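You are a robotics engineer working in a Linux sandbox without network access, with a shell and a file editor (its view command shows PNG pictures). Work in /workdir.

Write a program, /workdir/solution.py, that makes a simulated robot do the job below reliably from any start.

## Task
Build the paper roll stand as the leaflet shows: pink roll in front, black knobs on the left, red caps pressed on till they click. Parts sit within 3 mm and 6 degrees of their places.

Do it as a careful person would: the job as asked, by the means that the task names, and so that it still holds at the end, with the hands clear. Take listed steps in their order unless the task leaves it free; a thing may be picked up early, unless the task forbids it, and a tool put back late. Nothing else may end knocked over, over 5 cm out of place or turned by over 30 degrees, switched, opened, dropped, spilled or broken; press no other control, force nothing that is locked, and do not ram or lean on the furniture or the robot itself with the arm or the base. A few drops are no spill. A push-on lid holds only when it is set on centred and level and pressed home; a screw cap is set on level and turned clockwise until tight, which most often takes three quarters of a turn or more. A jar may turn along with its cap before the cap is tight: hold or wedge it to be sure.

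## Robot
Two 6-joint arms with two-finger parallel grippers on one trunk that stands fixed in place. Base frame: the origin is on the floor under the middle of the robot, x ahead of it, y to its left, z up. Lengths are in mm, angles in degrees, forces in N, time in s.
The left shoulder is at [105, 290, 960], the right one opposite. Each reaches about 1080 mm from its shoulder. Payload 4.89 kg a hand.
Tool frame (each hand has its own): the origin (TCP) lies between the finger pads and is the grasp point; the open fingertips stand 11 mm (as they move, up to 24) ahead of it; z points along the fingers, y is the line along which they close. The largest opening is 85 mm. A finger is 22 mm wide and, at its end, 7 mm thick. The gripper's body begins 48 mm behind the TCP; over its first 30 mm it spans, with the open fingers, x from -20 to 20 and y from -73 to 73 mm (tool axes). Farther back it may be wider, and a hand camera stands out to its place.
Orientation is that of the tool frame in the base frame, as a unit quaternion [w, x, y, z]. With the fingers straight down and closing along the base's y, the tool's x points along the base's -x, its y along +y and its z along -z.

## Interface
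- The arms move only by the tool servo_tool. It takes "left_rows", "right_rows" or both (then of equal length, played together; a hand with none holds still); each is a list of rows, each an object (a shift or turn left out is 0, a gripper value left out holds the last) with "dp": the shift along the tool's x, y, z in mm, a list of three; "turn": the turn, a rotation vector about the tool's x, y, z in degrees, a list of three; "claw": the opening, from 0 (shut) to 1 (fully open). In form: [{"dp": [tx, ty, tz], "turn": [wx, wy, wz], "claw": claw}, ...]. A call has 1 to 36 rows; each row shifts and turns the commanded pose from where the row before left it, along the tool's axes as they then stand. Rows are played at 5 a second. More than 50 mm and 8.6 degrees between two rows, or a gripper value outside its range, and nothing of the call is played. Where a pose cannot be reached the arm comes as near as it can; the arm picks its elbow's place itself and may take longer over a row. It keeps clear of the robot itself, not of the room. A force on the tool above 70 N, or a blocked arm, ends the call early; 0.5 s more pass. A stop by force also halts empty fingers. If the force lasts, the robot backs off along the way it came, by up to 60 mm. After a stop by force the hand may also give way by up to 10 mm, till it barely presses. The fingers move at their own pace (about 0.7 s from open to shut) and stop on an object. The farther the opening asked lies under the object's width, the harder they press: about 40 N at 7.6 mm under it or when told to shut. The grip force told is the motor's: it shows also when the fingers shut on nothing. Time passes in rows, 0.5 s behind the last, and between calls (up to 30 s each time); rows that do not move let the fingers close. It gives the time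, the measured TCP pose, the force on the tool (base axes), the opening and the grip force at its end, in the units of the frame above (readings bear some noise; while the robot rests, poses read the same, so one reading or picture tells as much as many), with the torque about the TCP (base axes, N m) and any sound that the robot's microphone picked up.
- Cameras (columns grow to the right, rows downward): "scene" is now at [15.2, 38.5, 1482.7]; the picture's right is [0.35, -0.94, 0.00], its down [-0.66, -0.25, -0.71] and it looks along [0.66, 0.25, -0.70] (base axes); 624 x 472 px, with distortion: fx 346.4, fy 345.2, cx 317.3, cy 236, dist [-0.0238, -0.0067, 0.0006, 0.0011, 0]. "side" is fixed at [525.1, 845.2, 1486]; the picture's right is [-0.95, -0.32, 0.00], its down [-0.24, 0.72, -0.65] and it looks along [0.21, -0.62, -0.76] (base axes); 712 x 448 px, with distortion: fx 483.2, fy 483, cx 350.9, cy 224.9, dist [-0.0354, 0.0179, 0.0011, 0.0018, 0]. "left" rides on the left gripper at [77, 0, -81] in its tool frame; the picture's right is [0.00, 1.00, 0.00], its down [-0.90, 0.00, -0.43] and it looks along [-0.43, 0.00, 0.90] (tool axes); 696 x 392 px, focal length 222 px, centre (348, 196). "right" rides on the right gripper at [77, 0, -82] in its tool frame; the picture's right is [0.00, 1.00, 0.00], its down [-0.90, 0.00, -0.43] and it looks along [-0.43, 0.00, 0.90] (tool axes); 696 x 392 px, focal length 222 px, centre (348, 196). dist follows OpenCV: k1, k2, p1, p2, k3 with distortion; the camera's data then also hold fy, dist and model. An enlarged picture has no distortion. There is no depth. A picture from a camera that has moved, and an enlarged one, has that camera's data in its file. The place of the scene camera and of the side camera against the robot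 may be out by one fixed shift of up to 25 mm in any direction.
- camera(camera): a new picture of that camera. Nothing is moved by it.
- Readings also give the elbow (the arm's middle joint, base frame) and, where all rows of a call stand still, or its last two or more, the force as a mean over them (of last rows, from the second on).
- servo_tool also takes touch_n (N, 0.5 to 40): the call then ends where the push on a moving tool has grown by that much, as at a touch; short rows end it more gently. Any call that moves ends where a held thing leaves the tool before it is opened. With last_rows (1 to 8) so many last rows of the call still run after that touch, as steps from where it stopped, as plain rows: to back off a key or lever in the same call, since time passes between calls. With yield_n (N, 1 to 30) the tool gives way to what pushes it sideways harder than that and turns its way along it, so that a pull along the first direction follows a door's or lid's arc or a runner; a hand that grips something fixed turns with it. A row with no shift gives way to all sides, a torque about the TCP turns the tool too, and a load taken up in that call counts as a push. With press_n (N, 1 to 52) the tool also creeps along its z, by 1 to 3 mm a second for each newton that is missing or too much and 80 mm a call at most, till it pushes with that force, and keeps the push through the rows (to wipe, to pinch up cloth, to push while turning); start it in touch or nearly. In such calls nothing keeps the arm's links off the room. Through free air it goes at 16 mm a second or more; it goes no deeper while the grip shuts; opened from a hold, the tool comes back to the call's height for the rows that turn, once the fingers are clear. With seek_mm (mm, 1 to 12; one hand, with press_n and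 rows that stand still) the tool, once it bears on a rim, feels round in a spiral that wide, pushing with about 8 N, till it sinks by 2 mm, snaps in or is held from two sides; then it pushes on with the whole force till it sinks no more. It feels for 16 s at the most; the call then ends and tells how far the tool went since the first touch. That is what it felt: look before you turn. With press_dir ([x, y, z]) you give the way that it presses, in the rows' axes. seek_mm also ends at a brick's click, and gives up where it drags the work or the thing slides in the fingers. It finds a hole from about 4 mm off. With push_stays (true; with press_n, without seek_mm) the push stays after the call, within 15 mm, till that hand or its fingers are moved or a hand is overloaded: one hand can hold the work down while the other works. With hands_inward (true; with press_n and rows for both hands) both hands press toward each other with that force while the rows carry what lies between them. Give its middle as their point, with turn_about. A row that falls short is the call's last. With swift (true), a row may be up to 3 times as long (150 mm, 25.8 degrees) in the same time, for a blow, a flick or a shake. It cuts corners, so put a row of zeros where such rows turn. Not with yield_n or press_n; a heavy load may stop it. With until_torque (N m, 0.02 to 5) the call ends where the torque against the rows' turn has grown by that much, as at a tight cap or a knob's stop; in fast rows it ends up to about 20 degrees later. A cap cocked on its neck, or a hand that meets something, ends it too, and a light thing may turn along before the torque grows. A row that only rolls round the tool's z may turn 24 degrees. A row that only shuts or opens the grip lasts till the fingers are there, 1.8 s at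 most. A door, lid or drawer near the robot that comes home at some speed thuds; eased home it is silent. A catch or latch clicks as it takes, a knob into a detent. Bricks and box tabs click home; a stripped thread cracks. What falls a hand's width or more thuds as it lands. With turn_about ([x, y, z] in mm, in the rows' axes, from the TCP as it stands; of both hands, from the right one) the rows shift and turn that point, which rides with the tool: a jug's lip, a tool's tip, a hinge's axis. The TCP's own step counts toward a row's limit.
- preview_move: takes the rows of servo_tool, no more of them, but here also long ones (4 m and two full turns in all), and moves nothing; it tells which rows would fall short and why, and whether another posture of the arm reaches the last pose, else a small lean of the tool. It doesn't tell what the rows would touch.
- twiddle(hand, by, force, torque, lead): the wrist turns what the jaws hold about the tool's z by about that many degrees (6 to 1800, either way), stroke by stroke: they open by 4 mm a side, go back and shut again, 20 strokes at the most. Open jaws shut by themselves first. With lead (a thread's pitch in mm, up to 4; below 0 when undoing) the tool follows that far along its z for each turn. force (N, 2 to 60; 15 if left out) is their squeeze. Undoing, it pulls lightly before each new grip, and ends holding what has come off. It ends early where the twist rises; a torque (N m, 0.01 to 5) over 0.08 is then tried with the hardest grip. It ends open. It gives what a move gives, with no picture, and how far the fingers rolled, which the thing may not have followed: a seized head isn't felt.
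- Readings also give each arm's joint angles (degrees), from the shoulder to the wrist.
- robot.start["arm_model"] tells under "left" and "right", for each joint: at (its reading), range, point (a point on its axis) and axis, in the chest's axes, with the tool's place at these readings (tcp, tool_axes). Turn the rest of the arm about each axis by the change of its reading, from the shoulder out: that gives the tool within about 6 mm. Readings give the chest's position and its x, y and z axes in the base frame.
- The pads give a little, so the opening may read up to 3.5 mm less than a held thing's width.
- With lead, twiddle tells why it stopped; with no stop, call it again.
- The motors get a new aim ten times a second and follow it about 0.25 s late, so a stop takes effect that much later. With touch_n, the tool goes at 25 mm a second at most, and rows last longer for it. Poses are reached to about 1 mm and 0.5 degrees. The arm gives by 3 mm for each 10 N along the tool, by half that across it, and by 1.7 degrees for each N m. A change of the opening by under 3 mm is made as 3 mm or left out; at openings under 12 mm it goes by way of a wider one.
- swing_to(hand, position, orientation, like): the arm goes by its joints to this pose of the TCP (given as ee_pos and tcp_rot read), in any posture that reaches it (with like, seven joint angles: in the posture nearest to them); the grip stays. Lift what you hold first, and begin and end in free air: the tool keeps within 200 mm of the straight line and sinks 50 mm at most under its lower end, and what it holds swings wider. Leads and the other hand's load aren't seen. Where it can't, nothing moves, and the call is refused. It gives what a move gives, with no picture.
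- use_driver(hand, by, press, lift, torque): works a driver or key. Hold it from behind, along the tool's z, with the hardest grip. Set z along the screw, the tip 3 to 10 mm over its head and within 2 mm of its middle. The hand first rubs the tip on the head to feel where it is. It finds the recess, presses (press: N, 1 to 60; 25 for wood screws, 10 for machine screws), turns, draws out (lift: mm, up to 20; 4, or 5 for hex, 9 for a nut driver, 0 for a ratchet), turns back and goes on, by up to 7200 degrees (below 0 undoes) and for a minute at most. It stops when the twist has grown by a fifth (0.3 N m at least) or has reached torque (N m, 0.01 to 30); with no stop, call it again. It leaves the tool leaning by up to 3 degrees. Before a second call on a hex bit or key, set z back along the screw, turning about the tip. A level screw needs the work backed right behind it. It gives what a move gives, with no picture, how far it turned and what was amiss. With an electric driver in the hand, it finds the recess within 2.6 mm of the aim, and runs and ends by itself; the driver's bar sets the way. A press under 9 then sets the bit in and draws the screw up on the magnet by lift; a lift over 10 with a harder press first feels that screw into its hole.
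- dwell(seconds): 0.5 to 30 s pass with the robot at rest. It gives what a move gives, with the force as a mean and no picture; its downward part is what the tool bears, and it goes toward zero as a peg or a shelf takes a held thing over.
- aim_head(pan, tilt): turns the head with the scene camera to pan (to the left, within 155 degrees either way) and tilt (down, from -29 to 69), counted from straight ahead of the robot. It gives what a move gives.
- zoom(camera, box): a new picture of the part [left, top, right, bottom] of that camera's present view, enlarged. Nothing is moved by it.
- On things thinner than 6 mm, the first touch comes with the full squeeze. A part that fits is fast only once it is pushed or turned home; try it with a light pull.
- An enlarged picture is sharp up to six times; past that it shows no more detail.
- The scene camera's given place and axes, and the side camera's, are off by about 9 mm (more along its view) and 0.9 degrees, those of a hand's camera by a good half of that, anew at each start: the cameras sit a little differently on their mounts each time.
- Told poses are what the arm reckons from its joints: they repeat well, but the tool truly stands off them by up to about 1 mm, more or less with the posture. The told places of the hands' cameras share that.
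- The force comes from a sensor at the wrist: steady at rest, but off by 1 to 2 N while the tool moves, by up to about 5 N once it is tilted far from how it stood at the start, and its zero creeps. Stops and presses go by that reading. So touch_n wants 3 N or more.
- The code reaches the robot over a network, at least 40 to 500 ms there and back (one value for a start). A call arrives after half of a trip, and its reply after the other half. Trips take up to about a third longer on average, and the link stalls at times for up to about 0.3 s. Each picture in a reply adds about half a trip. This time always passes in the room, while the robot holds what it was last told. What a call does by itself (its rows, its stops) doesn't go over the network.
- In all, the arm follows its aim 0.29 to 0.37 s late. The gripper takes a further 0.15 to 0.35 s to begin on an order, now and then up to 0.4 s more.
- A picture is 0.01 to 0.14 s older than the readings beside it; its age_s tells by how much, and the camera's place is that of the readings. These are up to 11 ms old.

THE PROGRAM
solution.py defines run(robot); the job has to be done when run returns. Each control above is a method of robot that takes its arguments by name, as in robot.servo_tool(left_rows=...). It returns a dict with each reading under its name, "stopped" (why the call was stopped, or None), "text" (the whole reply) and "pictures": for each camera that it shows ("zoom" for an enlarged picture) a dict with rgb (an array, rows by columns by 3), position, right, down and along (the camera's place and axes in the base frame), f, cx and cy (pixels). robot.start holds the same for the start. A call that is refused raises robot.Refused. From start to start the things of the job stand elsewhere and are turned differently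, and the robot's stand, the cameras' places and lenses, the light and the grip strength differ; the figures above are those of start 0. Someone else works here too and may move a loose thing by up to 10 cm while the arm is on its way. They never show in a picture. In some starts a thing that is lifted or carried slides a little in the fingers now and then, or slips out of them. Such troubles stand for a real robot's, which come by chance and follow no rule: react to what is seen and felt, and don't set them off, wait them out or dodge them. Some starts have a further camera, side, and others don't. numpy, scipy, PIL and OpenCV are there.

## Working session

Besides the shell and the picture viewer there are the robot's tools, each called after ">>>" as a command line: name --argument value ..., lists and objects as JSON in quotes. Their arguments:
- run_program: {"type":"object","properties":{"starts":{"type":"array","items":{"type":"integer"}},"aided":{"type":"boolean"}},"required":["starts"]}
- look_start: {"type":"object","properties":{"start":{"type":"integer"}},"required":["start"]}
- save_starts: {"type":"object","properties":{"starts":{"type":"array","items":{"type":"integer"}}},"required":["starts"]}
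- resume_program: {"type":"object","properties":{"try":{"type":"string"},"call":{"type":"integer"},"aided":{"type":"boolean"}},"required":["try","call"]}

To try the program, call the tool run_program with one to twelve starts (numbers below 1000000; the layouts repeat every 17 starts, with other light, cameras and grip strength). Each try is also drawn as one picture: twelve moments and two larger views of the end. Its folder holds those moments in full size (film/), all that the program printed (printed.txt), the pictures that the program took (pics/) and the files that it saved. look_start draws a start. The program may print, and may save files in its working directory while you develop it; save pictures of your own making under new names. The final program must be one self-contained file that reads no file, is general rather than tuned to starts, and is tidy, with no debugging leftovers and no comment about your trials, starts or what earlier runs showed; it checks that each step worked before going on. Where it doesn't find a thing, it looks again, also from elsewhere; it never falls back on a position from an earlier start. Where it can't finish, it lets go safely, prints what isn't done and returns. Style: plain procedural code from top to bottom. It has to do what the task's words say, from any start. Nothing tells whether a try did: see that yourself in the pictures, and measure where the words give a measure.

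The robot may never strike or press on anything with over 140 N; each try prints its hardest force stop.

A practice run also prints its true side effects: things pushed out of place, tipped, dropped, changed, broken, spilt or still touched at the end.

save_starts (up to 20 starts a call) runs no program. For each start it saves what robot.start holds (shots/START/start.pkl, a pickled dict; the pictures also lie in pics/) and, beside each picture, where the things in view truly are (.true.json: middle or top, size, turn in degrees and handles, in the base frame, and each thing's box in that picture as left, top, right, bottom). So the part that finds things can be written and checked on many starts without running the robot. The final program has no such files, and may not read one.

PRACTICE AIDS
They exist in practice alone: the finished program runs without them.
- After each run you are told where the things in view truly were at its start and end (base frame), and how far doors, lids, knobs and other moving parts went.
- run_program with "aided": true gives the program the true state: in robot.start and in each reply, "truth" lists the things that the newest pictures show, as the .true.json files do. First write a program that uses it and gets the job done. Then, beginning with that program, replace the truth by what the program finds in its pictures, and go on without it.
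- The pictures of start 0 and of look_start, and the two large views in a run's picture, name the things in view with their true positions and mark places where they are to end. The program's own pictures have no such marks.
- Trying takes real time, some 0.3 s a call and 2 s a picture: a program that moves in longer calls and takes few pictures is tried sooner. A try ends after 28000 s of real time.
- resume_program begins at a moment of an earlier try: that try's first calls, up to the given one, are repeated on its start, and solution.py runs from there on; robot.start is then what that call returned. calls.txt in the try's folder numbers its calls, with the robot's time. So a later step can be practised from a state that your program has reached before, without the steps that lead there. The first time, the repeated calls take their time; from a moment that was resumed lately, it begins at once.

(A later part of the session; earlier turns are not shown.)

```bash
cd /workdir; cat src/a_shapes.py src/b_motion.py
```

```text
"""Builds the paper roll stand: sides, bars, pink roll, brown roll, caps.

Lengths are in mm, angles in degrees, forces in N.  Poses are 4x4 matrices in the robot's base frame.
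The stand's own frame has its origin under the middle of the base board, x to the right and y to the back.
"""
import itertools

import cv2
import numpy as np
from scipy.ndimage import map_coordinates
from scipy.spatial import ConvexHull
from scipy.spatial.transform import Rotation


class Trouble(Exception):
    """A step did not work out."""


W = {}  # what is known in this run: the robot, its readings, the parts


# ---------------------------------------------------------------- poses

X, Y, Z = np.eye(3)
inv = np.linalg.inv
norm = np.linalg.norm


def unit(v):
    v = np.asarray(v, float)
    return v / np.maximum(norm(v, axis=-1, keepdims=True), 1e-9)


def shift(*v):
    T = np.eye(4)
    T[:3, 3] = np.ravel(v)
    return T


def turn(axis, angle=1.0):
    T = np.eye(4)
    T[:3, :3] = Rotation.from_rotvec(np.radians(angle) * np.asarray(axis, float)).as_matrix()
    return T


def frame(origin, z, y):
    """The pose at origin with its z along z and its y as near to y as it can be."""
    z = unit(z)
    y = unit(y - z * np.dot(y, z))
    T = shift(origin)
    T[:3, :3] = np.c_[np.cross(y, z), y, z]
    return T


def apply(T, points):
    return np.asarray(points, float) @ T[:3, :3].T + T[:3, 3]


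def rotvec(T):
    return np.degrees(Rotation.from_matrix(T[:3, :3]).as_rotvec())


def heading(v):
    return np.degrees(np.arctan2(v[1], v[0]))


def wrap(angle, period=360):
    return (angle + period / 2) % period - period / 2


def apart(A, B):
    """Distance and angle between two poses."""
    return norm(A[:3, 3] - B[:3, 3]), norm(rotvec(inv(A) @ B))


def between(A, B, count, extra_turn=0):
    """Poses from A (left out) to B; the turn about the vertical may be made longer by extra_turn."""
    q = Rotation.from_matrix(B[:3, :3] @ A[:3, :3].T).as_quat()
    yaw = wrap(2 * np.degrees(np.arctan2(q[2], q[3])))
    lean = rotvec(turn(Z, -yaw) @ B @ inv(A))
    poses = []
    for t in np.arange(1, count + 1) / count:
        T = turn(Z, t * (yaw + extra_turn)) @ turn(lean, t) @ A
        T[:3, 3] = A[:3, 3] + t * (B[:3, 3] - A[:3, 3])
        poses.append(T)
    return poses


# ---------------------------------------------------------------- shapes of the parts and of the gripper

def box(x0, x1, y0, y1, z0, z1):
    low, high = np.array([x0, y0, z0], float), np.array([x1, y1, z1], float)
    return None, (low + high) / 2, abs(high - low) / 2


def rod(axis, start, end, radius):
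    half = np.full(3, float(radius))
    half[axis] = abs(end - start) / 2
    return axis, np.eye(3)[axis] * (start + end) / 2, half


BOTH = (-1, 1)
SOLIDS = {
    'base': [box(-115, 115, -100, 100, 0, 10), box(-72.6, 72.6, -100, 100, 0, 24)]
    + [box(93.4 * s, 115 * s, -100, 100, 0, 24) for s in BOTH]
    + [box(-115, 115, 85.4 * s, 100 * s, 0, 24) for s in BOTH],
    'side': [box(-10, 10, -w, w, 0, top) for w, top in ((85, 33), (64.5, 45), (55, 68), (25.3, 95))]
    + [box(-10, 10, a * s, b * s, 0, top) for a, b, top in ((77.5, 85, 45), (42.7, 55, 95)) for s in BOTH],
    'bar': [box(-106, 106, -6, 6, 8, 22), box(-72.4, 72.4, -6, 6, 0, 22)]
    + [box(93.6 * s, 106 * s, -6, 6, 0, 22) for s in BOTH],
    'pink': [rod(0, -70, 70, 26)],
    'brown': [rod(0, -70, 70, 26)],
    'spindle': [rod(0, -20, 0, 13), rod(0, -1, 202, 8)],
    'cap': [rod(0, 0, 22, 13)],
    'rest': [box(-60, 60, -40, 40, 0, 6)] + [box(48 * s, 60 * s, -40, 40, 0, 22) for s in BOTH],
    'cradle': [box(-50, 50, -72, 72, 0, 20)],
    'leaflet': [box(-400, 400, 15 * k, 200, 0, 45 * (k + 1)) for k in range(6)],
    'neighbours': [box(0, 300, -300, 300, 0, 100)],
}
SIDE_PROFILE = [(23.05, 95), (25.35, 90.5), (25.35, 72.3), (29.7, 68), (38.3, 68), (42.65, 72.3), (42.65, 90.5),
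                (44.95, 95), (55, 95), (55, 45), (63.5, 45), (64.5, 43.5), (64.5, 33), (77.5, 33), (77.5, 43.5),
                (78.5, 45), (85, 45), (85, 0.6)]
BAR_PROFILE = [(106, 22), (106, 0), (94.6, 0), (93.6, 2), (93.6, 8), (72.4, 8), (72.4, 2), (71.4, 0)]
WIDTH = {'side': 20, 'bar': 12, 'pink': 52, 'brown': 52, 'spindle': 16, 'cap': 26}

SIDE_X, SIDE_Z = 83, 10  # the places of the parts in the stand's frame
BAR_Y, BAR_Z = 71, 35
AXLE_Y, AXLE_Z = 34, 86
KNOB_X, CAP_X = -95, 95


def fingertip(opening):
    """How far the fingertips stand ahead of the TCP."""
    return np.sqrt(57.15 ** 2 - (opening / 2 - 5.2) ** 2) - 32.8


def gripper_solids(opening):
    h, tip = opening / 2, fingertip(opening)
    solids = [box(-15, 15, -42, 42, -105, -48), rod(2, -200, -101, 39), box(-55, -30, -13, 13, -121, -83)]
    for s in BOTH:
        solids += [box(-11, 11, s * h, s * (h + 7.3), tip - 37.5, tip),
                   box(-7.5, 7.5, s * (h + 6), s * (h + 13.7), tip - 37.5, tip - 6.5),
                   box(-14, 14, s * (h + 1), s * (h + 32), tip - 52, tip - 35),
                   box(-19, 19, s * 9, s * max(h + 32, 67), -95, tip - 45)]
    return solids


def skin(solids, fine=5.0):
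    """Points on the surfaces of solids, closer together on small ones."""
    points = []
    for axis, centre, half in solids:
        gap = fine * (1 if half.min() < 8 else 2.2)
        grid = np.stack(np.meshgrid(*[np.linspace(-1, 1, int(np.ceil(2 * h / gap)) + 1) for h in half]), -1)
        grid = grid[abs(grid).max(-1) == 1]
        if axis is not None:
            across = np.arange(3) != axis
            grid[:, across] = unit(grid[:, across]) * abs(grid[:, across]).max(1, keepdims=True)
        points.append(centre + grid * half)
    return np.vstack(points)


SKIN = {kind: skin(solids) for kind, solids in SOLIDS.items()}
BOUNDS = {kind: (points.min(0), points.max(0)) for kind, points in SKIN.items()}
HAND_SKIN = {}


def hand_skin(opening):
    key = int(round(opening))
    if key not in HAND_SKIN:
        HAND_SKIN[key] = skin(gripper_solids(key) + [box(35, 98, -13, 13, -116, -84)])
    return HAND_SKIN[key]


def distance(solids, points):
    """Signed distance from points to the nearest of the solids."""
    nearest = np.full(len(points), np.inf)
    for axis, centre, half in solids:
        p = points - centre
        d = abs(p) - half
        if axis is not None:
            d = np.c_[d[:, axis], norm(np.delete(p, axis, 1), axis=1) - half[axis - 1]]
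        nearest = np.minimum(nearest, norm(np.maximum(d, 0), axis=1) + np.minimum(d.max(1), 0))
    return nearest


def blocked(solids, eye, points, grow):
    """For each point, whether one of the solids, grown by that much, lies between it and the eye."""
    ray = points - eye
    ray[abs(ray) < 1e-9] = 1e-9
    hit = np.zeros(len(points), bool)
    for axis, centre, half in solids:
        start, size = eye - centre, half + grow
        a, b = (-size - start) / ray, (size - start) / ray
        enter, leave = np.minimum(a, b).max(1), np.maximum(a, b).min(1)
        if axis is not None:
            o, d = np.delete(start, axis), np.delete(ray, axis, 1)
            length = (d * d).sum(1)
            middle = -(d @ o) / length
            room = middle ** 2 - (o @ o - size[axis - 1] ** 2) / length
            root = np.sqrt(np.maximum(room, 0))
            enter, leave = np.maximum(enter, middle - root), np.minimum(leave, middle + root)
        hit |= (enter < leave) & (enter < 1) & (leave > 0)
    return hit


def gap_to_parts(points, skip=(), limit=40.0):
    """The least distance from points to the known things, at most limit."""
    least = limit
    for name, part in W['parts'].items():
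        if name not in skip:
            local = apply(inv(part['T']), points)
            low, high = BOUNDS[part['kind']]
            near = ((local > low - least) & (local < high + least)).all(1) if least > 0 else np.ones(len(local), bool)
            if near.any():
                least = min(least, distance(SOLIDS[part['kind']], local[near]).min())
    return least


# ---------------------------------------------------------------- the arms

HANDS = ('left', 'right')
UPPER_ARM, FOREARM, WRIST_OFFSET, WRIST_LINK, WRIST_TO_TCP = 425, 392, 134, 100, 242


def other(hand):
    return HANDS[hand == 'left']


def shoulder(hand):
    return np.array(W['model'][hand]['point'][0]) + W['chest']


def posture(hand, T):
    """Reach to spare, the roll of the last joint, and the places of the wrist's two joints."""
    side = 1 if hand == 'left' else -1
    z = T[:3, 2]
    wrist = T[:3, 3] - WRIST_TO_TCP * z
    out = wrist - shoulder(hand)
    pan = np.arctan2(out[1], out[0]) + side * np.arcsin(min(1, WRIST_OFFSET / norm(out[:2])))
    ahead, across = np.array([np.cos(pan), np.sin(pan), 0]), np.array([-np.sin(pan), np.cos(pan), 0])
    link = np.cross(z, across)
    if norm(link) < 0.35:
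        return -100.0, 0.0, wrist, wrist
    link = unit(link)
    joint = out - WRIST_LINK * link
    spare = UPPER_ARM + FOREARM - np.hypot(joint @ ahead, joint[2]) if norm(out[:2]) > 330 else -100.0
    roll = np.degrees(np.arctan2(np.cross(T[:3, 0], link) @ z, -link @ T[:3, 0]))
    return spare, roll, wrist, wrist - WRIST_LINK * link


def spare_reach(hand, T):
    spare, roll = posture(hand, T)[:2]
    return min(spare, 2 * (170 - abs(roll)))


def drawn_in(hand, T, spare=10):
    """The pose T, brought toward the shoulder if it lies out of reach."""
    for _ in range(6):
        lack = spare - posture(hand, T)[0]
        if lack < 0.5 or lack == spare + 100:
            break
        T = shift(unit((shoulder(hand) - T[:3, 3]) * [1, 1, 0]) * lack) @ T
    return T


def clearance(hand, T, opening, skip=(), limit=40.0):
    """The least distance of the gripper and the wrist from the table and the known things."""
    points = apply(T, hand_skin(opening))
    joints = np.array(posture(hand, T)[2:])
    wrist = min(gap_to_parts(joints, skip, limit + 70), joints[:, 2].min() - W['table']) - 70
    return min(gap_to_parts(points, skip, limit), wrist, points[:, 2].min() - W['table'] + 2)


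def take_in(reply):
    if 'left_ee_pos' not in reply:
        return reply
    W['reply'] = reply
    for hand in HANDS:
        w, x, y, z = reply[hand + '_tcp_rot']
        T = shift(reply[hand + '_ee_pos'])
        T[:3, :3] = Rotation.from_quat([x, y, z, w]).as_matrix()
        arm = W[hand]
        arm.update(T=T, opening=reply[hand + '_gripper_width'], force=np.array(reply[hand + '_force'], float))
        for name, in_hand in arm['load'].items():
            W['parts'][name]['T'] = T @ in_hand
    return reply


def call(control, **arguments):
    try:
        reply = take_in(getattr(W['robot'], control)(**arguments))
    except W['robot'].Refused as refusal:
        raise Trouble(f'{control} was refused: {refusal}')
    dev_call(control, arguments, reply)  # DEV
    return reply


def rows_for(start, poses):
    rows = []
    for T in poses:
        step = inv(start) @ T
        rows.append({'dp': step[:3, 3].tolist(), 'turn': rotvec(step).tolist()})
        start = T
    return rows


def settle_aim(hand, weight):
    """Rows start from the commanded pose, which is not told: keep an estimate of it near the readings."""
    arm = W[hand]
    error = inv(arm['aim']) @ arm['T']
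    arm['aim'] = arm['aim'] @ shift(weight * error[:3, 3]) @ turn(rotvec(error), weight)


def check_load(hand):
    arm = W[hand]
    if arm['load'] and arm['opening'] < arm['held width'] - 4.5:
        names, arm['load'] = list(arm['load']), {}
        W['lost'] += names
        raise Trouble(f'{names[0]} slipped out of the fingers')


def play(hand, poses, opening=None, loaded=False, **options):
    """Moves the tool through closely spaced poses; returns why it was stopped, if it was."""
    arm = W[hand]
    poses = list(poses) + [poses[-1]] * (0 if options else 2)
    for first in range(0, len(poses), 36):
        batch = poses[first:first + 36]
        rows = rows_for(arm['aim'], batch)
        if opening is not None:
            rows[0]['claw'] = float(np.clip(opening / 85, 0, 1))
        reply = call('servo_tool', **{hand + '_rows': rows}, **options)
        arm['aim'] = batch[-1]
        if reply['stopped'] or 'press_n' in options:
            arm['aim'], arm['samples'] = arm['T'], 0
        check_load(hand)
        if reply['stopped'] or 'press_n' in options:
            return reply['stopped']
    if not loaded:
        far_off = apart(arm['aim'], arm['T'])[0] > 3
        arm['samples'] = 1 if far_off else min(arm['samples'] + 1, 6)
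        settle_aim(hand, 1 / arm['samples'])
    return None


def spaced(A, B, step, extra_turn=0):
    length, angle = apart(A, B)
    angle = abs(extra_turn) + angle
    return between(A, B, int(max(length / step, angle / min(7, step / 4), 0.5) + 0.999), extra_turn)


def slide(hand, T, step=20.0, **options):
    """Straight to T."""
    return play(hand, spaced(W[hand]['aim'], T, step), **options)


def set_fingers(hand, opening):
    call('servo_tool', **{hand + '_rows': [{'claw': float(np.clip(opening / 85, 0, 1))}, {}, {}]})


def room_at(hand, T, opening=None):
    """Clearance of the hand, as it is and with that opening, and of what it carries, with the tool at T."""
    load, now = W[hand]['load'], W[hand]['opening']
    room = clearance(hand, T, now, load, 25)
    if opening is not None and abs(opening - now) > 3:
        room = min(room, clearance(hand, T, opening, load, 25))
    for name, in_hand in load.items():
        points = apply(T @ in_hand, SKIN[W['parts'][name]['kind']][::3])
        room = min(room, gap_to_parts(points, [*load, 'leaflet'], 25), points[:, 2].min() - W['table'])
    return room


def route(hand, goal, opening):
    """Legs up, across and down to the goal, no higher than it takes to keep clear of the known things."""
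    start = W[hand]['aim']
    ends = min(room_at(hand, start, opening), room_at(hand, goal, opening))
    step = 30 if W[hand]['load'] else 45
    lowest = min(start[2, 3], goal[2, 3])
    for rise in (0, 30, 60, 90, 130, 170, 220, 280):
        up, over = (drawn_in(hand, shift(0, 0, max(0, lowest + rise - T[2, 3])) @ T, 5) for T in (start, goal))
        for extra_turn in (0, 360, -360):
            across = [drawn_in(hand, T, 5) for T in spaced(up, over, step * 0.8, extra_turn)]
            spares, rolls = np.array([posture(hand, T)[:2] for T in [start] + across + [goal]]).T
            if abs(np.diff(rolls)).max() < 90 and abs(rolls[1:]).max() < 173 and spares[1:].min() > 0:
                break
        else:
            continue
        wanted = min(18, ends - 1) if rise == 0 else 18
        if all(room_at(hand, T, opening) > wanted for T in [up] + across):
            legs = [spaced(start, up, step), across, spaced(over, goal, step)]
            if all(room_at(hand, T, opening) > min(5, ends - 1) for T in legs[0] + legs[2]):
                return [leg for leg, a in zip(legs, (start, up, over)) if max(apart(a, leg[-1])) > 0.2]
    raise Trouble(f'no clear way for the {hand} hand')


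def travel(hand, goal, opening=None):
    """Goes to the goal through free air."""
    legs = route(hand, goal, opening)
    for leg in legs:
        if play(hand, leg, opening):
            raise Trouble(f'the {hand} hand was stopped on its way')
    if not legs and opening is not None:
        set_fingers(hand, opening)
    if apart(W[hand]['T'], goal)[0] > 8:
        raise Trouble(f'the {hand} hand fell short of its goal')
```

```bash
cd /workdir; cat src/c_vision.py src/d_search.py
```

```text
# ---------------------------------------------------------------- pictures

MOUNT = frame([77, 0, -81], [-0.4301, 0, 0.9028], [-0.9028, 0, -0.4301])
FOCAL, COLUMNS, ROWS = 222.0, 696, 392
ON_TABLE = np.eye(6)[[0, 1, 5]]  # freedoms of a fit: shifts along, then turns about the three axes
ON_LEVEL = np.eye(6)[[0, 1, 2, 5]]
IN_PINCH = np.eye(6)[[0, 2, 4]]
ANY_WAY = np.eye(6)


def make_view(picture, hand=None):
    rgb = np.asarray(picture['rgb'])
    f, cx, cy = picture['f'], picture['cx'] - 0.5, picture['cy'] - 0.5
    if picture.get('dist') is not None:
        lens = np.array([[f, 0, cx], [0, picture.get('fy', f), cy], [0, 0, 1]])
        rgb = cv2.undistort(rgb, lens, np.array(picture['dist']), None, np.array([[f, 0, cx], [0, f, cy], [0, 0, 1]]))
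    view = {'f': f, 'centre': np.array([cx, cy]), 'size': np.array(rgb.shape[1::-1]), 'hand': hand,
            'image': cv2.GaussianBlur(rgb.astype(np.float32), (0, 0), 0.8)}
    if hand:
        view.update(tool=W[hand]['T'], opening=W[hand]['opening'], T=W[hand]['T'] @ W[hand]['mount'])
    else:
        view['T'] = frame(picture['position'], picture['along'], np.array(picture['down']))
    dev_view(view, rgb)  # DEV
    return view


def project(view, points):
    q = (points - view['T'][:3, 3]) @ view['T'][:3, :3]
    depth = np.maximum(q[..., 2], 1.0)
    return view['f'] * q[..., :2] / depth[..., None] + view['centre'], depth


def in_picture(view, pixels, border=3):
    return ((pixels > border) & (pixels < view['size'] - 1 - border)).all(-1)


def snap(hand, points=None, margin=12.0):
    """A picture of the hand's camera, enlarged round the points if some are given."""
    if points is not None:
        whole = {'T': W[hand]['T'] @ W[hand]['mount'], 'f': FOCAL, 'centre': np.array([COLUMNS, ROWS]) / 2}
        pixels, depth = project(whole, np.asarray(points))
        pad = (margin * FOCAL / depth)[:, None]
        low = np.clip((pixels - pad).min(0), 0, [COLUMNS, ROWS])
        high = np.clip((pixels + pad).max(0), 0, [COLUMNS, ROWS])
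        half = np.array([COLUMNS, ROWS]) / 2 * max(*((high - low) / [COLUMNS, ROWS]), 0.2)
        if half[0] < 0.45 * COLUMNS:
            middle = np.clip((low + high) / 2, half, [COLUMNS, ROWS] - half)
            corners = [int(round(v)) for v in (*(middle - half), *(middle + half))]
            return make_view(call('zoom', camera=hand, box=corners)['pictures']['zoom'], hand)
    return make_view(call('camera', camera=hand)['pictures'][hand], hand)


def along_lines(lines, gap):
    """Points and directions along straight edges."""
    points, directions = [np.zeros((0, 3))], [np.zeros((0, 3))]
    for a, b in np.array(lines, float):
        count = max(1, int(round(norm(b - a) / gap)))
        points.append(a + (b - a) * ((np.arange(count) + 0.5) / count)[:, None])
        directions.append(np.tile(unit(b - a), (count, 1)))
    return np.vstack(points), np.vstack(directions)


def along_circles(circles, gap):
    """Points and directions along circles round the x axis."""
    points, directions = [], []
    for x, radius in circles:
        a = np.linspace(0, 2 * np.pi, int(2 * np.pi * radius / gap), endpoint=False)
        points.append(np.c_[np.full(len(a), x), radius * np.cos(a), radius * np.sin(a)])
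        directions.append(np.c_[0 * a, -np.sin(a), np.cos(a)])
    return np.vstack(points), np.vstack(directions)


def plate_edges(half_profile, half_thickness, order):
    """Edges of a plate with a mirrored profile; order sorts (across, along, up) into (x, y, z)."""
    profile = half_profile + [(-a, b) for a, b in half_profile[::-1]]
    lines = [((-half_thickness, *p), (half_thickness, *p)) for p in profile]
    for p, q in zip(profile, profile[1:] + profile[:1]):
        if norm(np.subtract(p, q)) > 5.5:
            lines += [((s * half_thickness, *p), (s * half_thickness, *q)) for s in BOTH]
    return along_lines(np.array(lines)[..., order], 3.5)


def base_edges():
    lines = []
    for s in BOTH:
        lines += [((-106, 100 * s, z), (106, 100 * s, z)) for z in (0, 24)]
        lines += [((115 * s, -91, z), (115 * s, 91, z)) for z in (0, 24)]
        lines += [((x * s, -84, 24), (x * s, 84, 24)) for x in (72.65, 93.45)]
        lines += [((74 * s, 85.43 * t, 24), (92 * s, 85.43 * t, 24)) for t in BOTH]
    return along_lines(lines, 5)


def finger_edges(opening):
    h, lines = opening / 2, []
    for s in BOTH:
        lines += [((-10.88, s * h, -18.6), (-10.88, s * h, 5.4)), ((-6, s * h, 11.36), (6, s * h, 11.36)),
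                  ((10.88, s * (h + 6.69), -23.6), (10.88, s * (h + 6.69), 5.4)),
                  ((10.88, s * (h + 1.6), -23.6), (10.88, s * (h + 1.6), 5.4)),
                  ((10.88, s * (h + 2), -25.97), (10.88, s * (h + 6.5), -25.97)),
                  ((9.58, s * (h + 1.5), 10.06), (9.58, s * (h + 6), 10.06))]
    return along_lines(lines, 1.0)


ROLL_EDGES = along_circles([(70 * s, r) for s in BOTH for r in (26, 12)], 3)
EDGES = {'base': base_edges(), 'side': plate_edges(SIDE_PROFILE, 10, [0, 1, 2]),
         'bar': plate_edges(BAR_PROFILE, 6, [1, 0, 2]), 'pink': ROLL_EDGES, 'brown': ROLL_EDGES,
         'spindle': along_circles([(-20, 10.6), (-17.7, 13), (0, 13), (198.5, 8), (202, 6.2)], 2),
         'cap': along_circles([(0, 13), (19.6, 13), (21.8, 10.6)], 2)}


def own_edges(kind, T, view):
    """The edges of a part at T that face the camera: points on them and their directions."""
    points, directions = EDGES[kind]
    eye = apply(inv(T), view['T'][:3, 3])
    for axis, centre, half in SOLIDS[kind]:
        if axis is not None and norm(eye[1:]) > half[1] + 1:
            around = np.arctan2(eye[2], eye[1]) + np.arccos(half[1] / norm(eye[1:])) * np.array(BOTH)
            rim = half[1] * np.c_[np.cos(around), np.sin(around)]
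            lines = [((centre[0] - half[0] + 2, *p), (centre[0] + half[0] - 2, *p)) for p in rim]
            more = along_lines(lines, 2 if half[0] < 20 else 4)
            points, directions = np.vstack([points, more[0]]), np.vstack([directions, more[1]])
    seen = ~blocked(SOLIDS[kind], eye, points, -0.7 if kind in ('spindle', 'cap') else -0.25)
    return apply(T, points[seen]), directions[seen] @ T[:3, :3].T


def outline(kind, T, view, skip=None):
    """The edges of a part at T that the view shows; with skip, the other known parts hide them too."""
    if kind == 'fingers':
        points, directions = finger_edges(view['opening'])
        return apply(T, points), directions @ T[:3, :3].T
    if kind == 'stand':
        change = T @ inv(W['parts']['base']['T'])
        members = [name for name in W['built'] if W['parts'][name]['kind'] in ('side', 'bar')]
        edges = [outline(W['parts'][name]['kind'], W['parts'][name]['T'], view, [name]) for name in ['base', *members]]
        return apply(change, np.vstack([e[0] for e in edges])), np.vstack([e[1] for e in edges]) @ change[:3, :3].T
    points, directions = own_edges(kind, T, view)
    seen = ~hidden(view, points, skip)
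    return points[seen], directions[seen]


def hidden(view, points, skip):
    covers = [(gripper_solids(view['opening']), view['tool'], 1.2)] if view['hand'] else []
    if skip is not None:
        covers += [(SOLIDS[p['kind']], p['T'], 0.6) for name, p in W['parts'].items()
                   if name not in skip and p['kind'] in EDGES]
    out = ~in_picture(view, project(view, points)[0])
    for solids, T, grow in covers:
        back = inv(T)
        out |= blocked(solids, apply(back, view['T'][:3, 3]), apply(back, points), grow)
    return out


def edge_normals(view, points, directions):
    pixels, depth = project(view, points)
    tangent = unit(project(view, points + 0.1 * directions)[0] - pixels)
    return pixels, tangent[..., ::-1] * [-1, 1], depth


def edge_offsets(view, pixels, normals, reach):
    """How far along each normal the picture's nearest strong edge lies, and whether there is one."""
    steps = np.arange(-int(2 * reach) - 3, int(2 * reach) + 3.1) / 2
    spots = pixels[:, None] + steps[:, None] * normals[:, None]
    colours = np.stack([map_coordinates(view['image'][..., k], [spots[..., 1], spots[..., 0]], order=1, mode='nearest')
                        for k in range(3)], -1)
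    slope = norm(colours[:, 2:] - colours[:, :-2], axis=-1)
    a, b, c, steps = slope[:, :-2], slope[:, 1:-1], slope[:, 2:], steps[2:-2]
    merit = np.where((b >= a) & (b > c) & (b > 4.5), np.sqrt(b) * np.exp(-(steps / reach) ** 2), 0)
    best = np.arange(len(pixels)), merit.argmax(1)
    a, b, c = a[best], b[best], c[best]
    return steps[best[1]] + 0.25 * (a - c) / np.minimum(a - 2 * b + c, -1e-6), merit[best] > 0


def fit(kind, T, views, freedom=ON_TABLE, skip=None, axes=None, reaches=(5, 3.5, 2.5, 1.5, 1, 1)):
    """Moves a part's pose until its edges lie on those in the views; gives the pose and the share that agree.

    The freedoms count along the given axes (a pose, whose origin is the pivot), else upright at the part.
    """
    agree = 0.0
    axes = shift(T[:3, 3]) if axes is None else axes
    shifts, turns = freedom[:, :3] @ axes[:3, :3].T, freedom[:, 3:] @ axes[:3, :3].T
    for reach in reaches:
        slopes, offsets, scales, total = [], [], [], 0
        for view in views:
            points, directions = outline(kind, T, view, skip)
            if len(points) < 5:
                continue
            pixels, normals, depth = edge_normals(view, points, directions)
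            span = max(1.5, reach * view['f'] / np.median(depth))
            offset, found = edge_offsets(view, pixels, normals, span)
            speeds = shifts[:, None] + np.cross(np.radians(turns)[:, None], points - axes[:3, 3])
            slope = 100 * ((project(view, points + 0.01 * speeds)[0] - pixels) * normals).sum(-1).T
            slopes.append(slope[found])
            offsets.append(offset[found])
            scales.append(np.full(found.sum(), max(0.45, span / 4)))
            total += len(points)
        if sum(map(len, offsets)) < 12:
            return T, 0.0
        slopes, offsets, scales = np.vstack(slopes), np.concatenate(offsets), np.concatenate(scales)
        change = np.zeros(len(freedom))
        for narrow in (2.0, 1.4, 1.0, 1.0):
            weights = 1 / (1 + ((offsets - slopes @ change) / (narrow * scales)) ** 2)
            weighted = slopes.T * weights
            change = np.linalg.solve(weighted @ slopes + 0.5 * np.eye(len(freedom)), weighted @ offsets)
        T = shift(axes[:3, 3] + change @ shifts) @ turn(change @ turns) @ shift(-axes[:3, 3]) @ T
        agree = (abs(offsets - slopes @ change) < 1.5 * scales).sum() / total
    return T, agree


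def edge_map(view, blur):
    """The picture's edges as a field of doubled angles, each of about unit strength."""
    if ('edges', blur) not in view:
        gx, gy = (cv2.Sobel(view['image'], cv2.CV_32F, *d, scale=1 / 8) for d in ((1, 0), (0, 1)))
        xx, yy, xy = (gx * gx).sum(-1), (gy * gy).sum(-1), (gx * gy).sum(-1)
        strength = xx + yy
        field = np.dstack([xx - yy, 2 * xy]) / (strength + 0.3 * cv2.dilate(strength, np.ones((5, 5))) + 30)[..., None]
        view['edges', blur] = cv2.GaussianBlur(field, (0, 0), blur)
    return view['edges', blur]


def sample(view, image, pixels):
    spots = np.clip(np.rint(pixels), 0, view['size'] - 1).astype(int)
    return image[spots[..., 1], spots[..., 0]]


def edge_scores(view, points, directions, offsets, blur):
    """For each of many offsets of the points, the sum of how well they lie on the picture's edges."""
    n = edge_normals(view, points + offsets.mean(0), directions)[1]
    doubled = np.c_[n[:, 0] ** 2 - n[:, 1] ** 2, 2 * n[:, 0] * n[:, 1]]
    pixels = project(view, points + offsets[:, None])[0]
    return ((sample(view, edge_map(view, blur), pixels) * doubled).sum(-1) * in_picture(view, pixels)).sum(1)


def fit_widely(kind, T, views, freedom, skip, axes, far=15, angle=6):
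    """Like fit, but if that is in doubt, it tries shifts and turns up to these limits to start from."""
    best = fit(kind, T, views, freedom, skip, axes)
    if best[1] > 0.85 or not far:
        return best
    shifts = [row[:3] @ axes[:3, :3].T for row in freedom if row[:3].any()][:2]
    pivots = [row[3:] @ axes[:3, :3].T for row in freedom if row[3:].any()][-1:]
    steps = np.arange(-far, far + 0.1, max(1.5, far / 40))
    offsets = np.array(list(itertools.product(steps, repeat=len(shifts)))) @ shifts
    edges = [outline(kind, T, view, skip) for view in views]
    found = []
    for a in np.arange(-angle, angle + 0.1, max(1.5, angle / 18)) if pivots else [0]:
        change = shift(axes[:3, 3]) @ turn((pivots or [Z])[0], a) @ shift(-axes[:3, 3])
        scores = np.zeros(len(offsets))
        for view, (points, directions) in zip(views, edges):
            keep = slice(None, None, 1 + len(points) // 150)
            if len(points):
                scores += edge_scores(view, apply(change, points[keep]), directions[keep] @ change[:3, :3].T, offsets, 2.5)
        found.append((scores.max(), shift(offsets[scores.argmax()]), change))
    for _, moved, turned in sorted(found, key=lambda item: -item[0])[:4]:
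        trial = fit(kind, moved @ turned @ T, views, freedom, skip, moved @ axes, (3.5, 2.5, 1.5, 1, 1))
        if trial[1] > best[1] + 0.03:
            best = trial
    return best


def calibrate_camera(hand):
    """Finds how the hand's camera sits on its mount from a picture of the open fingers."""
    W[hand]['mount'] = MOUNT
    view = make_view(call('zoom', camera=hand, box=[174, 196, 522, 392])['pictures']['zoom'], hand)
    tool = view['tool']
    points, directions = outline('fingers', tool, view)
    offsets = np.array(list(itertools.product(np.arange(-16, 16.1, 1.0), repeat=3)))
    scores = np.concatenate([edge_scores(view, points[::2], directions[::2], part, 2.0)
                             for part in np.array_split(offsets, 12)])
    fits = [fit('fingers', shift(offsets[k]) @ tool, [view], ANY_WAY, reaches=(1.2, 1, 0.8, 0.6, 0.5, 0.4, 0.4, 0.4))
            for k in np.argsort(-scores)[:8]]
    seen_at, agree = max(fits, key=lambda result: result[1])
    W[hand]['mount'] = inv(seen_at) @ view['T']
    log('camera', hand, (inv(MOUNT) @ W[hand]['mount'])[:3, 3], rotvec(inv(MOUNT) @ W[hand]['mount']), agree)  # DEV
    return agree > 0.6 and apart(MOUNT, W[hand]['mount'])[1] < 4


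# ---------------------------------------------------------------- finding the parts

COLOURS = {  # hue from, hue to, least saturation, with the table taken as grey
    'base': (8, 40, 0.22), 'side': (22, 46, 0.25), 'brown': (22, 46, 0.3), 'bar': (195, 240, 0.3),
    'pink': (318, 358, 0.3), 'cap': (-9, 14, 0.38)}
CORE = {  # points well inside a part, where a picture must show its colour; the first is its middle
    'base': [(x, y, 24) for x in (0, -55, 55) for y in (0, -80, 80)],
    'side': [(0, 0, 47), (0, 0, 85)] + [(0, y * s, z) for y, z in ((72, 15), (40, 12), (45, 58)) for s in BOTH],
    'bar': [(x, 0, 13) for x in (0, -98, 98, -60, 60, -30, 30)],
    'pink': [(0, 0, 0)] + [(x, y, 0) for x in (-45, 45, 0) for y in (-17, 17)],
    'spindle': [(-10, 0, 0), (-10, 6, 0), (-10, -6, 0), (-14, 0, 0)],
    'cap': [(11, 0, 0), (16, 0, 0), (6, 0, 0), (11, 6, 0), (11, -6, 0), (11, 0, 6), (11, 0, -6)]}
CORE['brown'] = CORE['pink']
LIES = {  # the ways a part can rest on the table, each with the turn after which it looks the same
    'base': [(np.eye(4), 180)],
    'side': [(np.eye(4), 180), (shift(0, 0, 10) @ turn(Y, 90), 360)],
    'bar': [(np.eye(4), 180), (shift(0, 0, 6) @ turn(X, 90), 360), (shift(0, 0, 22) @ turn(X, 180), 180)],
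    'pink': [(shift(0, 0, 33), 180), (shift(0, 0, 26), 180)],
    'spindle': [(shift(0, 0, 22), 360), (shift(0, 0, 13) @ turn(Y, 1.4), 360)],
    'cap': [(turn(Y, -90), 1), (shift(0, 0, 13), 180)]}
LIES['brown'] = LIES['pink']
GOOD_FIT = {'base': 0.5, 'side': 0.45, 'bar': 0.5, 'pink': 0.45, 'brown': 0.45, 'spindle': 0.5, 'cap': 0.5}


def table_white(views):
    """The colour of the bare table in a camera's pictures: the middle one of their dull pixels."""
    colours = np.vstack([v['image'][:int(0.7 * v['size'][1]):4, ::4].reshape(-1, 3) for v in views]) + 1
    white = np.median(colours, 0)
    for _ in range(2):
        balanced = colours / white
        dull = (balanced.min(1) > 0.82 * balanced.max(1)) & (balanced.min(1) > 0.6)
        white = np.median(colours[dull], 0) if dull.any() else white
    return white


def gripper_mask(view):
    if 'gripper' not in view:
        view['gripper'] = np.zeros(view['size'][::-1], np.uint8)
        for solid in gripper_solids(view['opening']) if view['hand'] else []:
            pixels, depth = project(view, apply(view['tool'], skin([solid], 10)))
            if (depth > 8).sum() > 2:
                hull = cv2.convexHull(np.rint(pixels[depth > 8]).astype(np.int32))
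                cv2.fillConvexPoly(view['gripper'], hull, 1)
    return view['gripper'] > 0


def colour_map(view, kind):
    """1 where the picture has the part's colour, -1 where it shows bare table, else 0."""
    if ('colour', kind) not in view:
        white = view['white'] if 'white' in view else W[view['hand']]['white']
        hue, strength, value = cv2.split(cv2.cvtColor(view['image'] / white.astype(np.float32), cv2.COLOR_RGB2HSV))
        if kind == 'spindle':
            own = (value < 0.62) & (strength < 0.3)
        else:
            low, high, least = COLOURS[kind]
            own = ((hue - low) % 360 < high - low) & (strength > least) & (value > 0.25)
        bare = (strength < (0.25 if kind == 'spindle' else 0.16)) & (value > 0.7)
        view['colour', kind] = (own.astype(np.int8) - bare) * ~gripper_mask(view)
    return view['colour', kind]


def colour_at(view, kind, points):
    pixels = project(view, points)[0]
    return sample(view, colour_map(view, kind), pixels) * in_picture(view, pixels)


def colour_agrees(kind, T, views, least=0.55):
    marks = np.array([colour_at(view, kind, apply(T, CORE[kind])) for view in views])
    return (marks > 0).any(0).mean() >= least and (marks < 0).mean() < 0.15


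def is_taken(points, skip):
    taken = np.zeros(len(points), bool)
    for name, part in W['parts'].items():
        if name not in skip and part['kind'] in EDGES:
            taken |= distance(SOLIDS[part['kind']], apply(inv(part['T']), points)) < 2
    return taken


def guesses(kind, views, middle, radius, lie, skip, step):
    """Likely poses of a part that rests in the given way, best first."""
    rest, period = lie
    rest = shift(-apply(rest, CORE[kind][0]) * [1, 1, 0]) @ rest
    grid = np.arange(-radius, radius + 1, step)
    spots = np.stack(np.meshgrid(middle[0] + grid, middle[1] + grid, [W['table']]), -1).reshape(-1, 3)
    middles = spots + apply(rest, CORE[kind][0])
    marks = np.array([colour_at(view, kind, middles) for view in views])
    likely = np.flatnonzero((marks > 0).any(0) & (marks >= 0).all(0))
    spots = spots[likely[~is_taken(middles[likely], skip)]]
    found = []
    for yaw in np.arange(0, period, 1.5 if kind == 'spindle' else 3):
        T = turn(Z, yaw) @ rest
        alive, misses = spots, np.zeros(len(spots))
        for point in apply(T, CORE[kind][1:]):
            marks = np.array([colour_at(view, kind, alive + point) for view in views])
            misses = misses + ~(marks > 0).any(0) + 2 * (marks < 0).any(0)
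            alive, misses = alive[misses < 3], misses[misses < 3]
        for x in (15, 60, 100, 140, 185) if kind == 'spindle' else ():
            alive = alive[np.any([colour_at(view, kind, alive + apply(T, [x, 0, 0])) < 0 for view in views], 0)]
        cells = np.floor(alive[:, :2] / 140) @ [1, 100]
        for cell in np.unique(cells):
            group = alive[cells == cell]
            centre = group.mean(0)
            score, count = np.zeros(len(group)), 0
            for view in views:
                points, directions = own_edges(kind, shift(centre) @ T, view)
                pixels = project(view, points)[0]
                keep = np.flatnonzero(in_picture(view, pixels) & ~sample(view, gripper_mask(view), pixels))
                keep = keep[::1 + len(points) // 110]
                if len(keep):
                    score += edge_scores(view, points[keep], directions[keep], group - centre, 1.4)
                    count += len(keep)
            found += [(score[k] / (count + 50), shift(group[k]) @ T) for k in np.argsort(-score)[:3]]
    chosen = []
    for _, T in sorted(found, key=lambda item: -item[0])[:400]:
        if len(chosen) < 10 and all(norm(apply(T, CORE[kind]) - apply(C, CORE[kind]), axis=1).max() > 9 for C in chosen):
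            chosen.append(T)
    return chosen


def search(kind, names, views, middle, radius, lies=None, step=3.0):
    """Looks for the named parts of one kind; those that it finds are entered, and their names given."""
    for name in names:
        W['parts'].pop(name, None)
    freedom = ON_LEVEL if kind in ('pink', 'brown') else ON_TABLE
    poses = [T for lie in lies or LIES[kind][:1] for T in guesses(kind, views, middle, radius, lie, (), step)]
    done = []
    for name in names:
        poses = [T for T in poses if not is_taken(apply(T, CORE[kind]), ()).any()]
        fits = [fit(kind, T, views, freedom, ()) for T in poses]
        fits = [(T, agree) for T, agree in fits
                if colour_agrees(kind, T, views) and not is_taken(apply(T, CORE[kind]), ()).any()]
        T, agree = max(fits, key=lambda result: result[1], default=(None, 0))
        log('search', name, T if T is None else T[:3, 3], np.sort([f[1] for f in fits])[::-1][:10])  # DEV
        if agree < GOOD_FIT[kind]:
            break
        W['parts'][name] = {'kind': kind, 'T': T}
        done.append(name)
    return done
```

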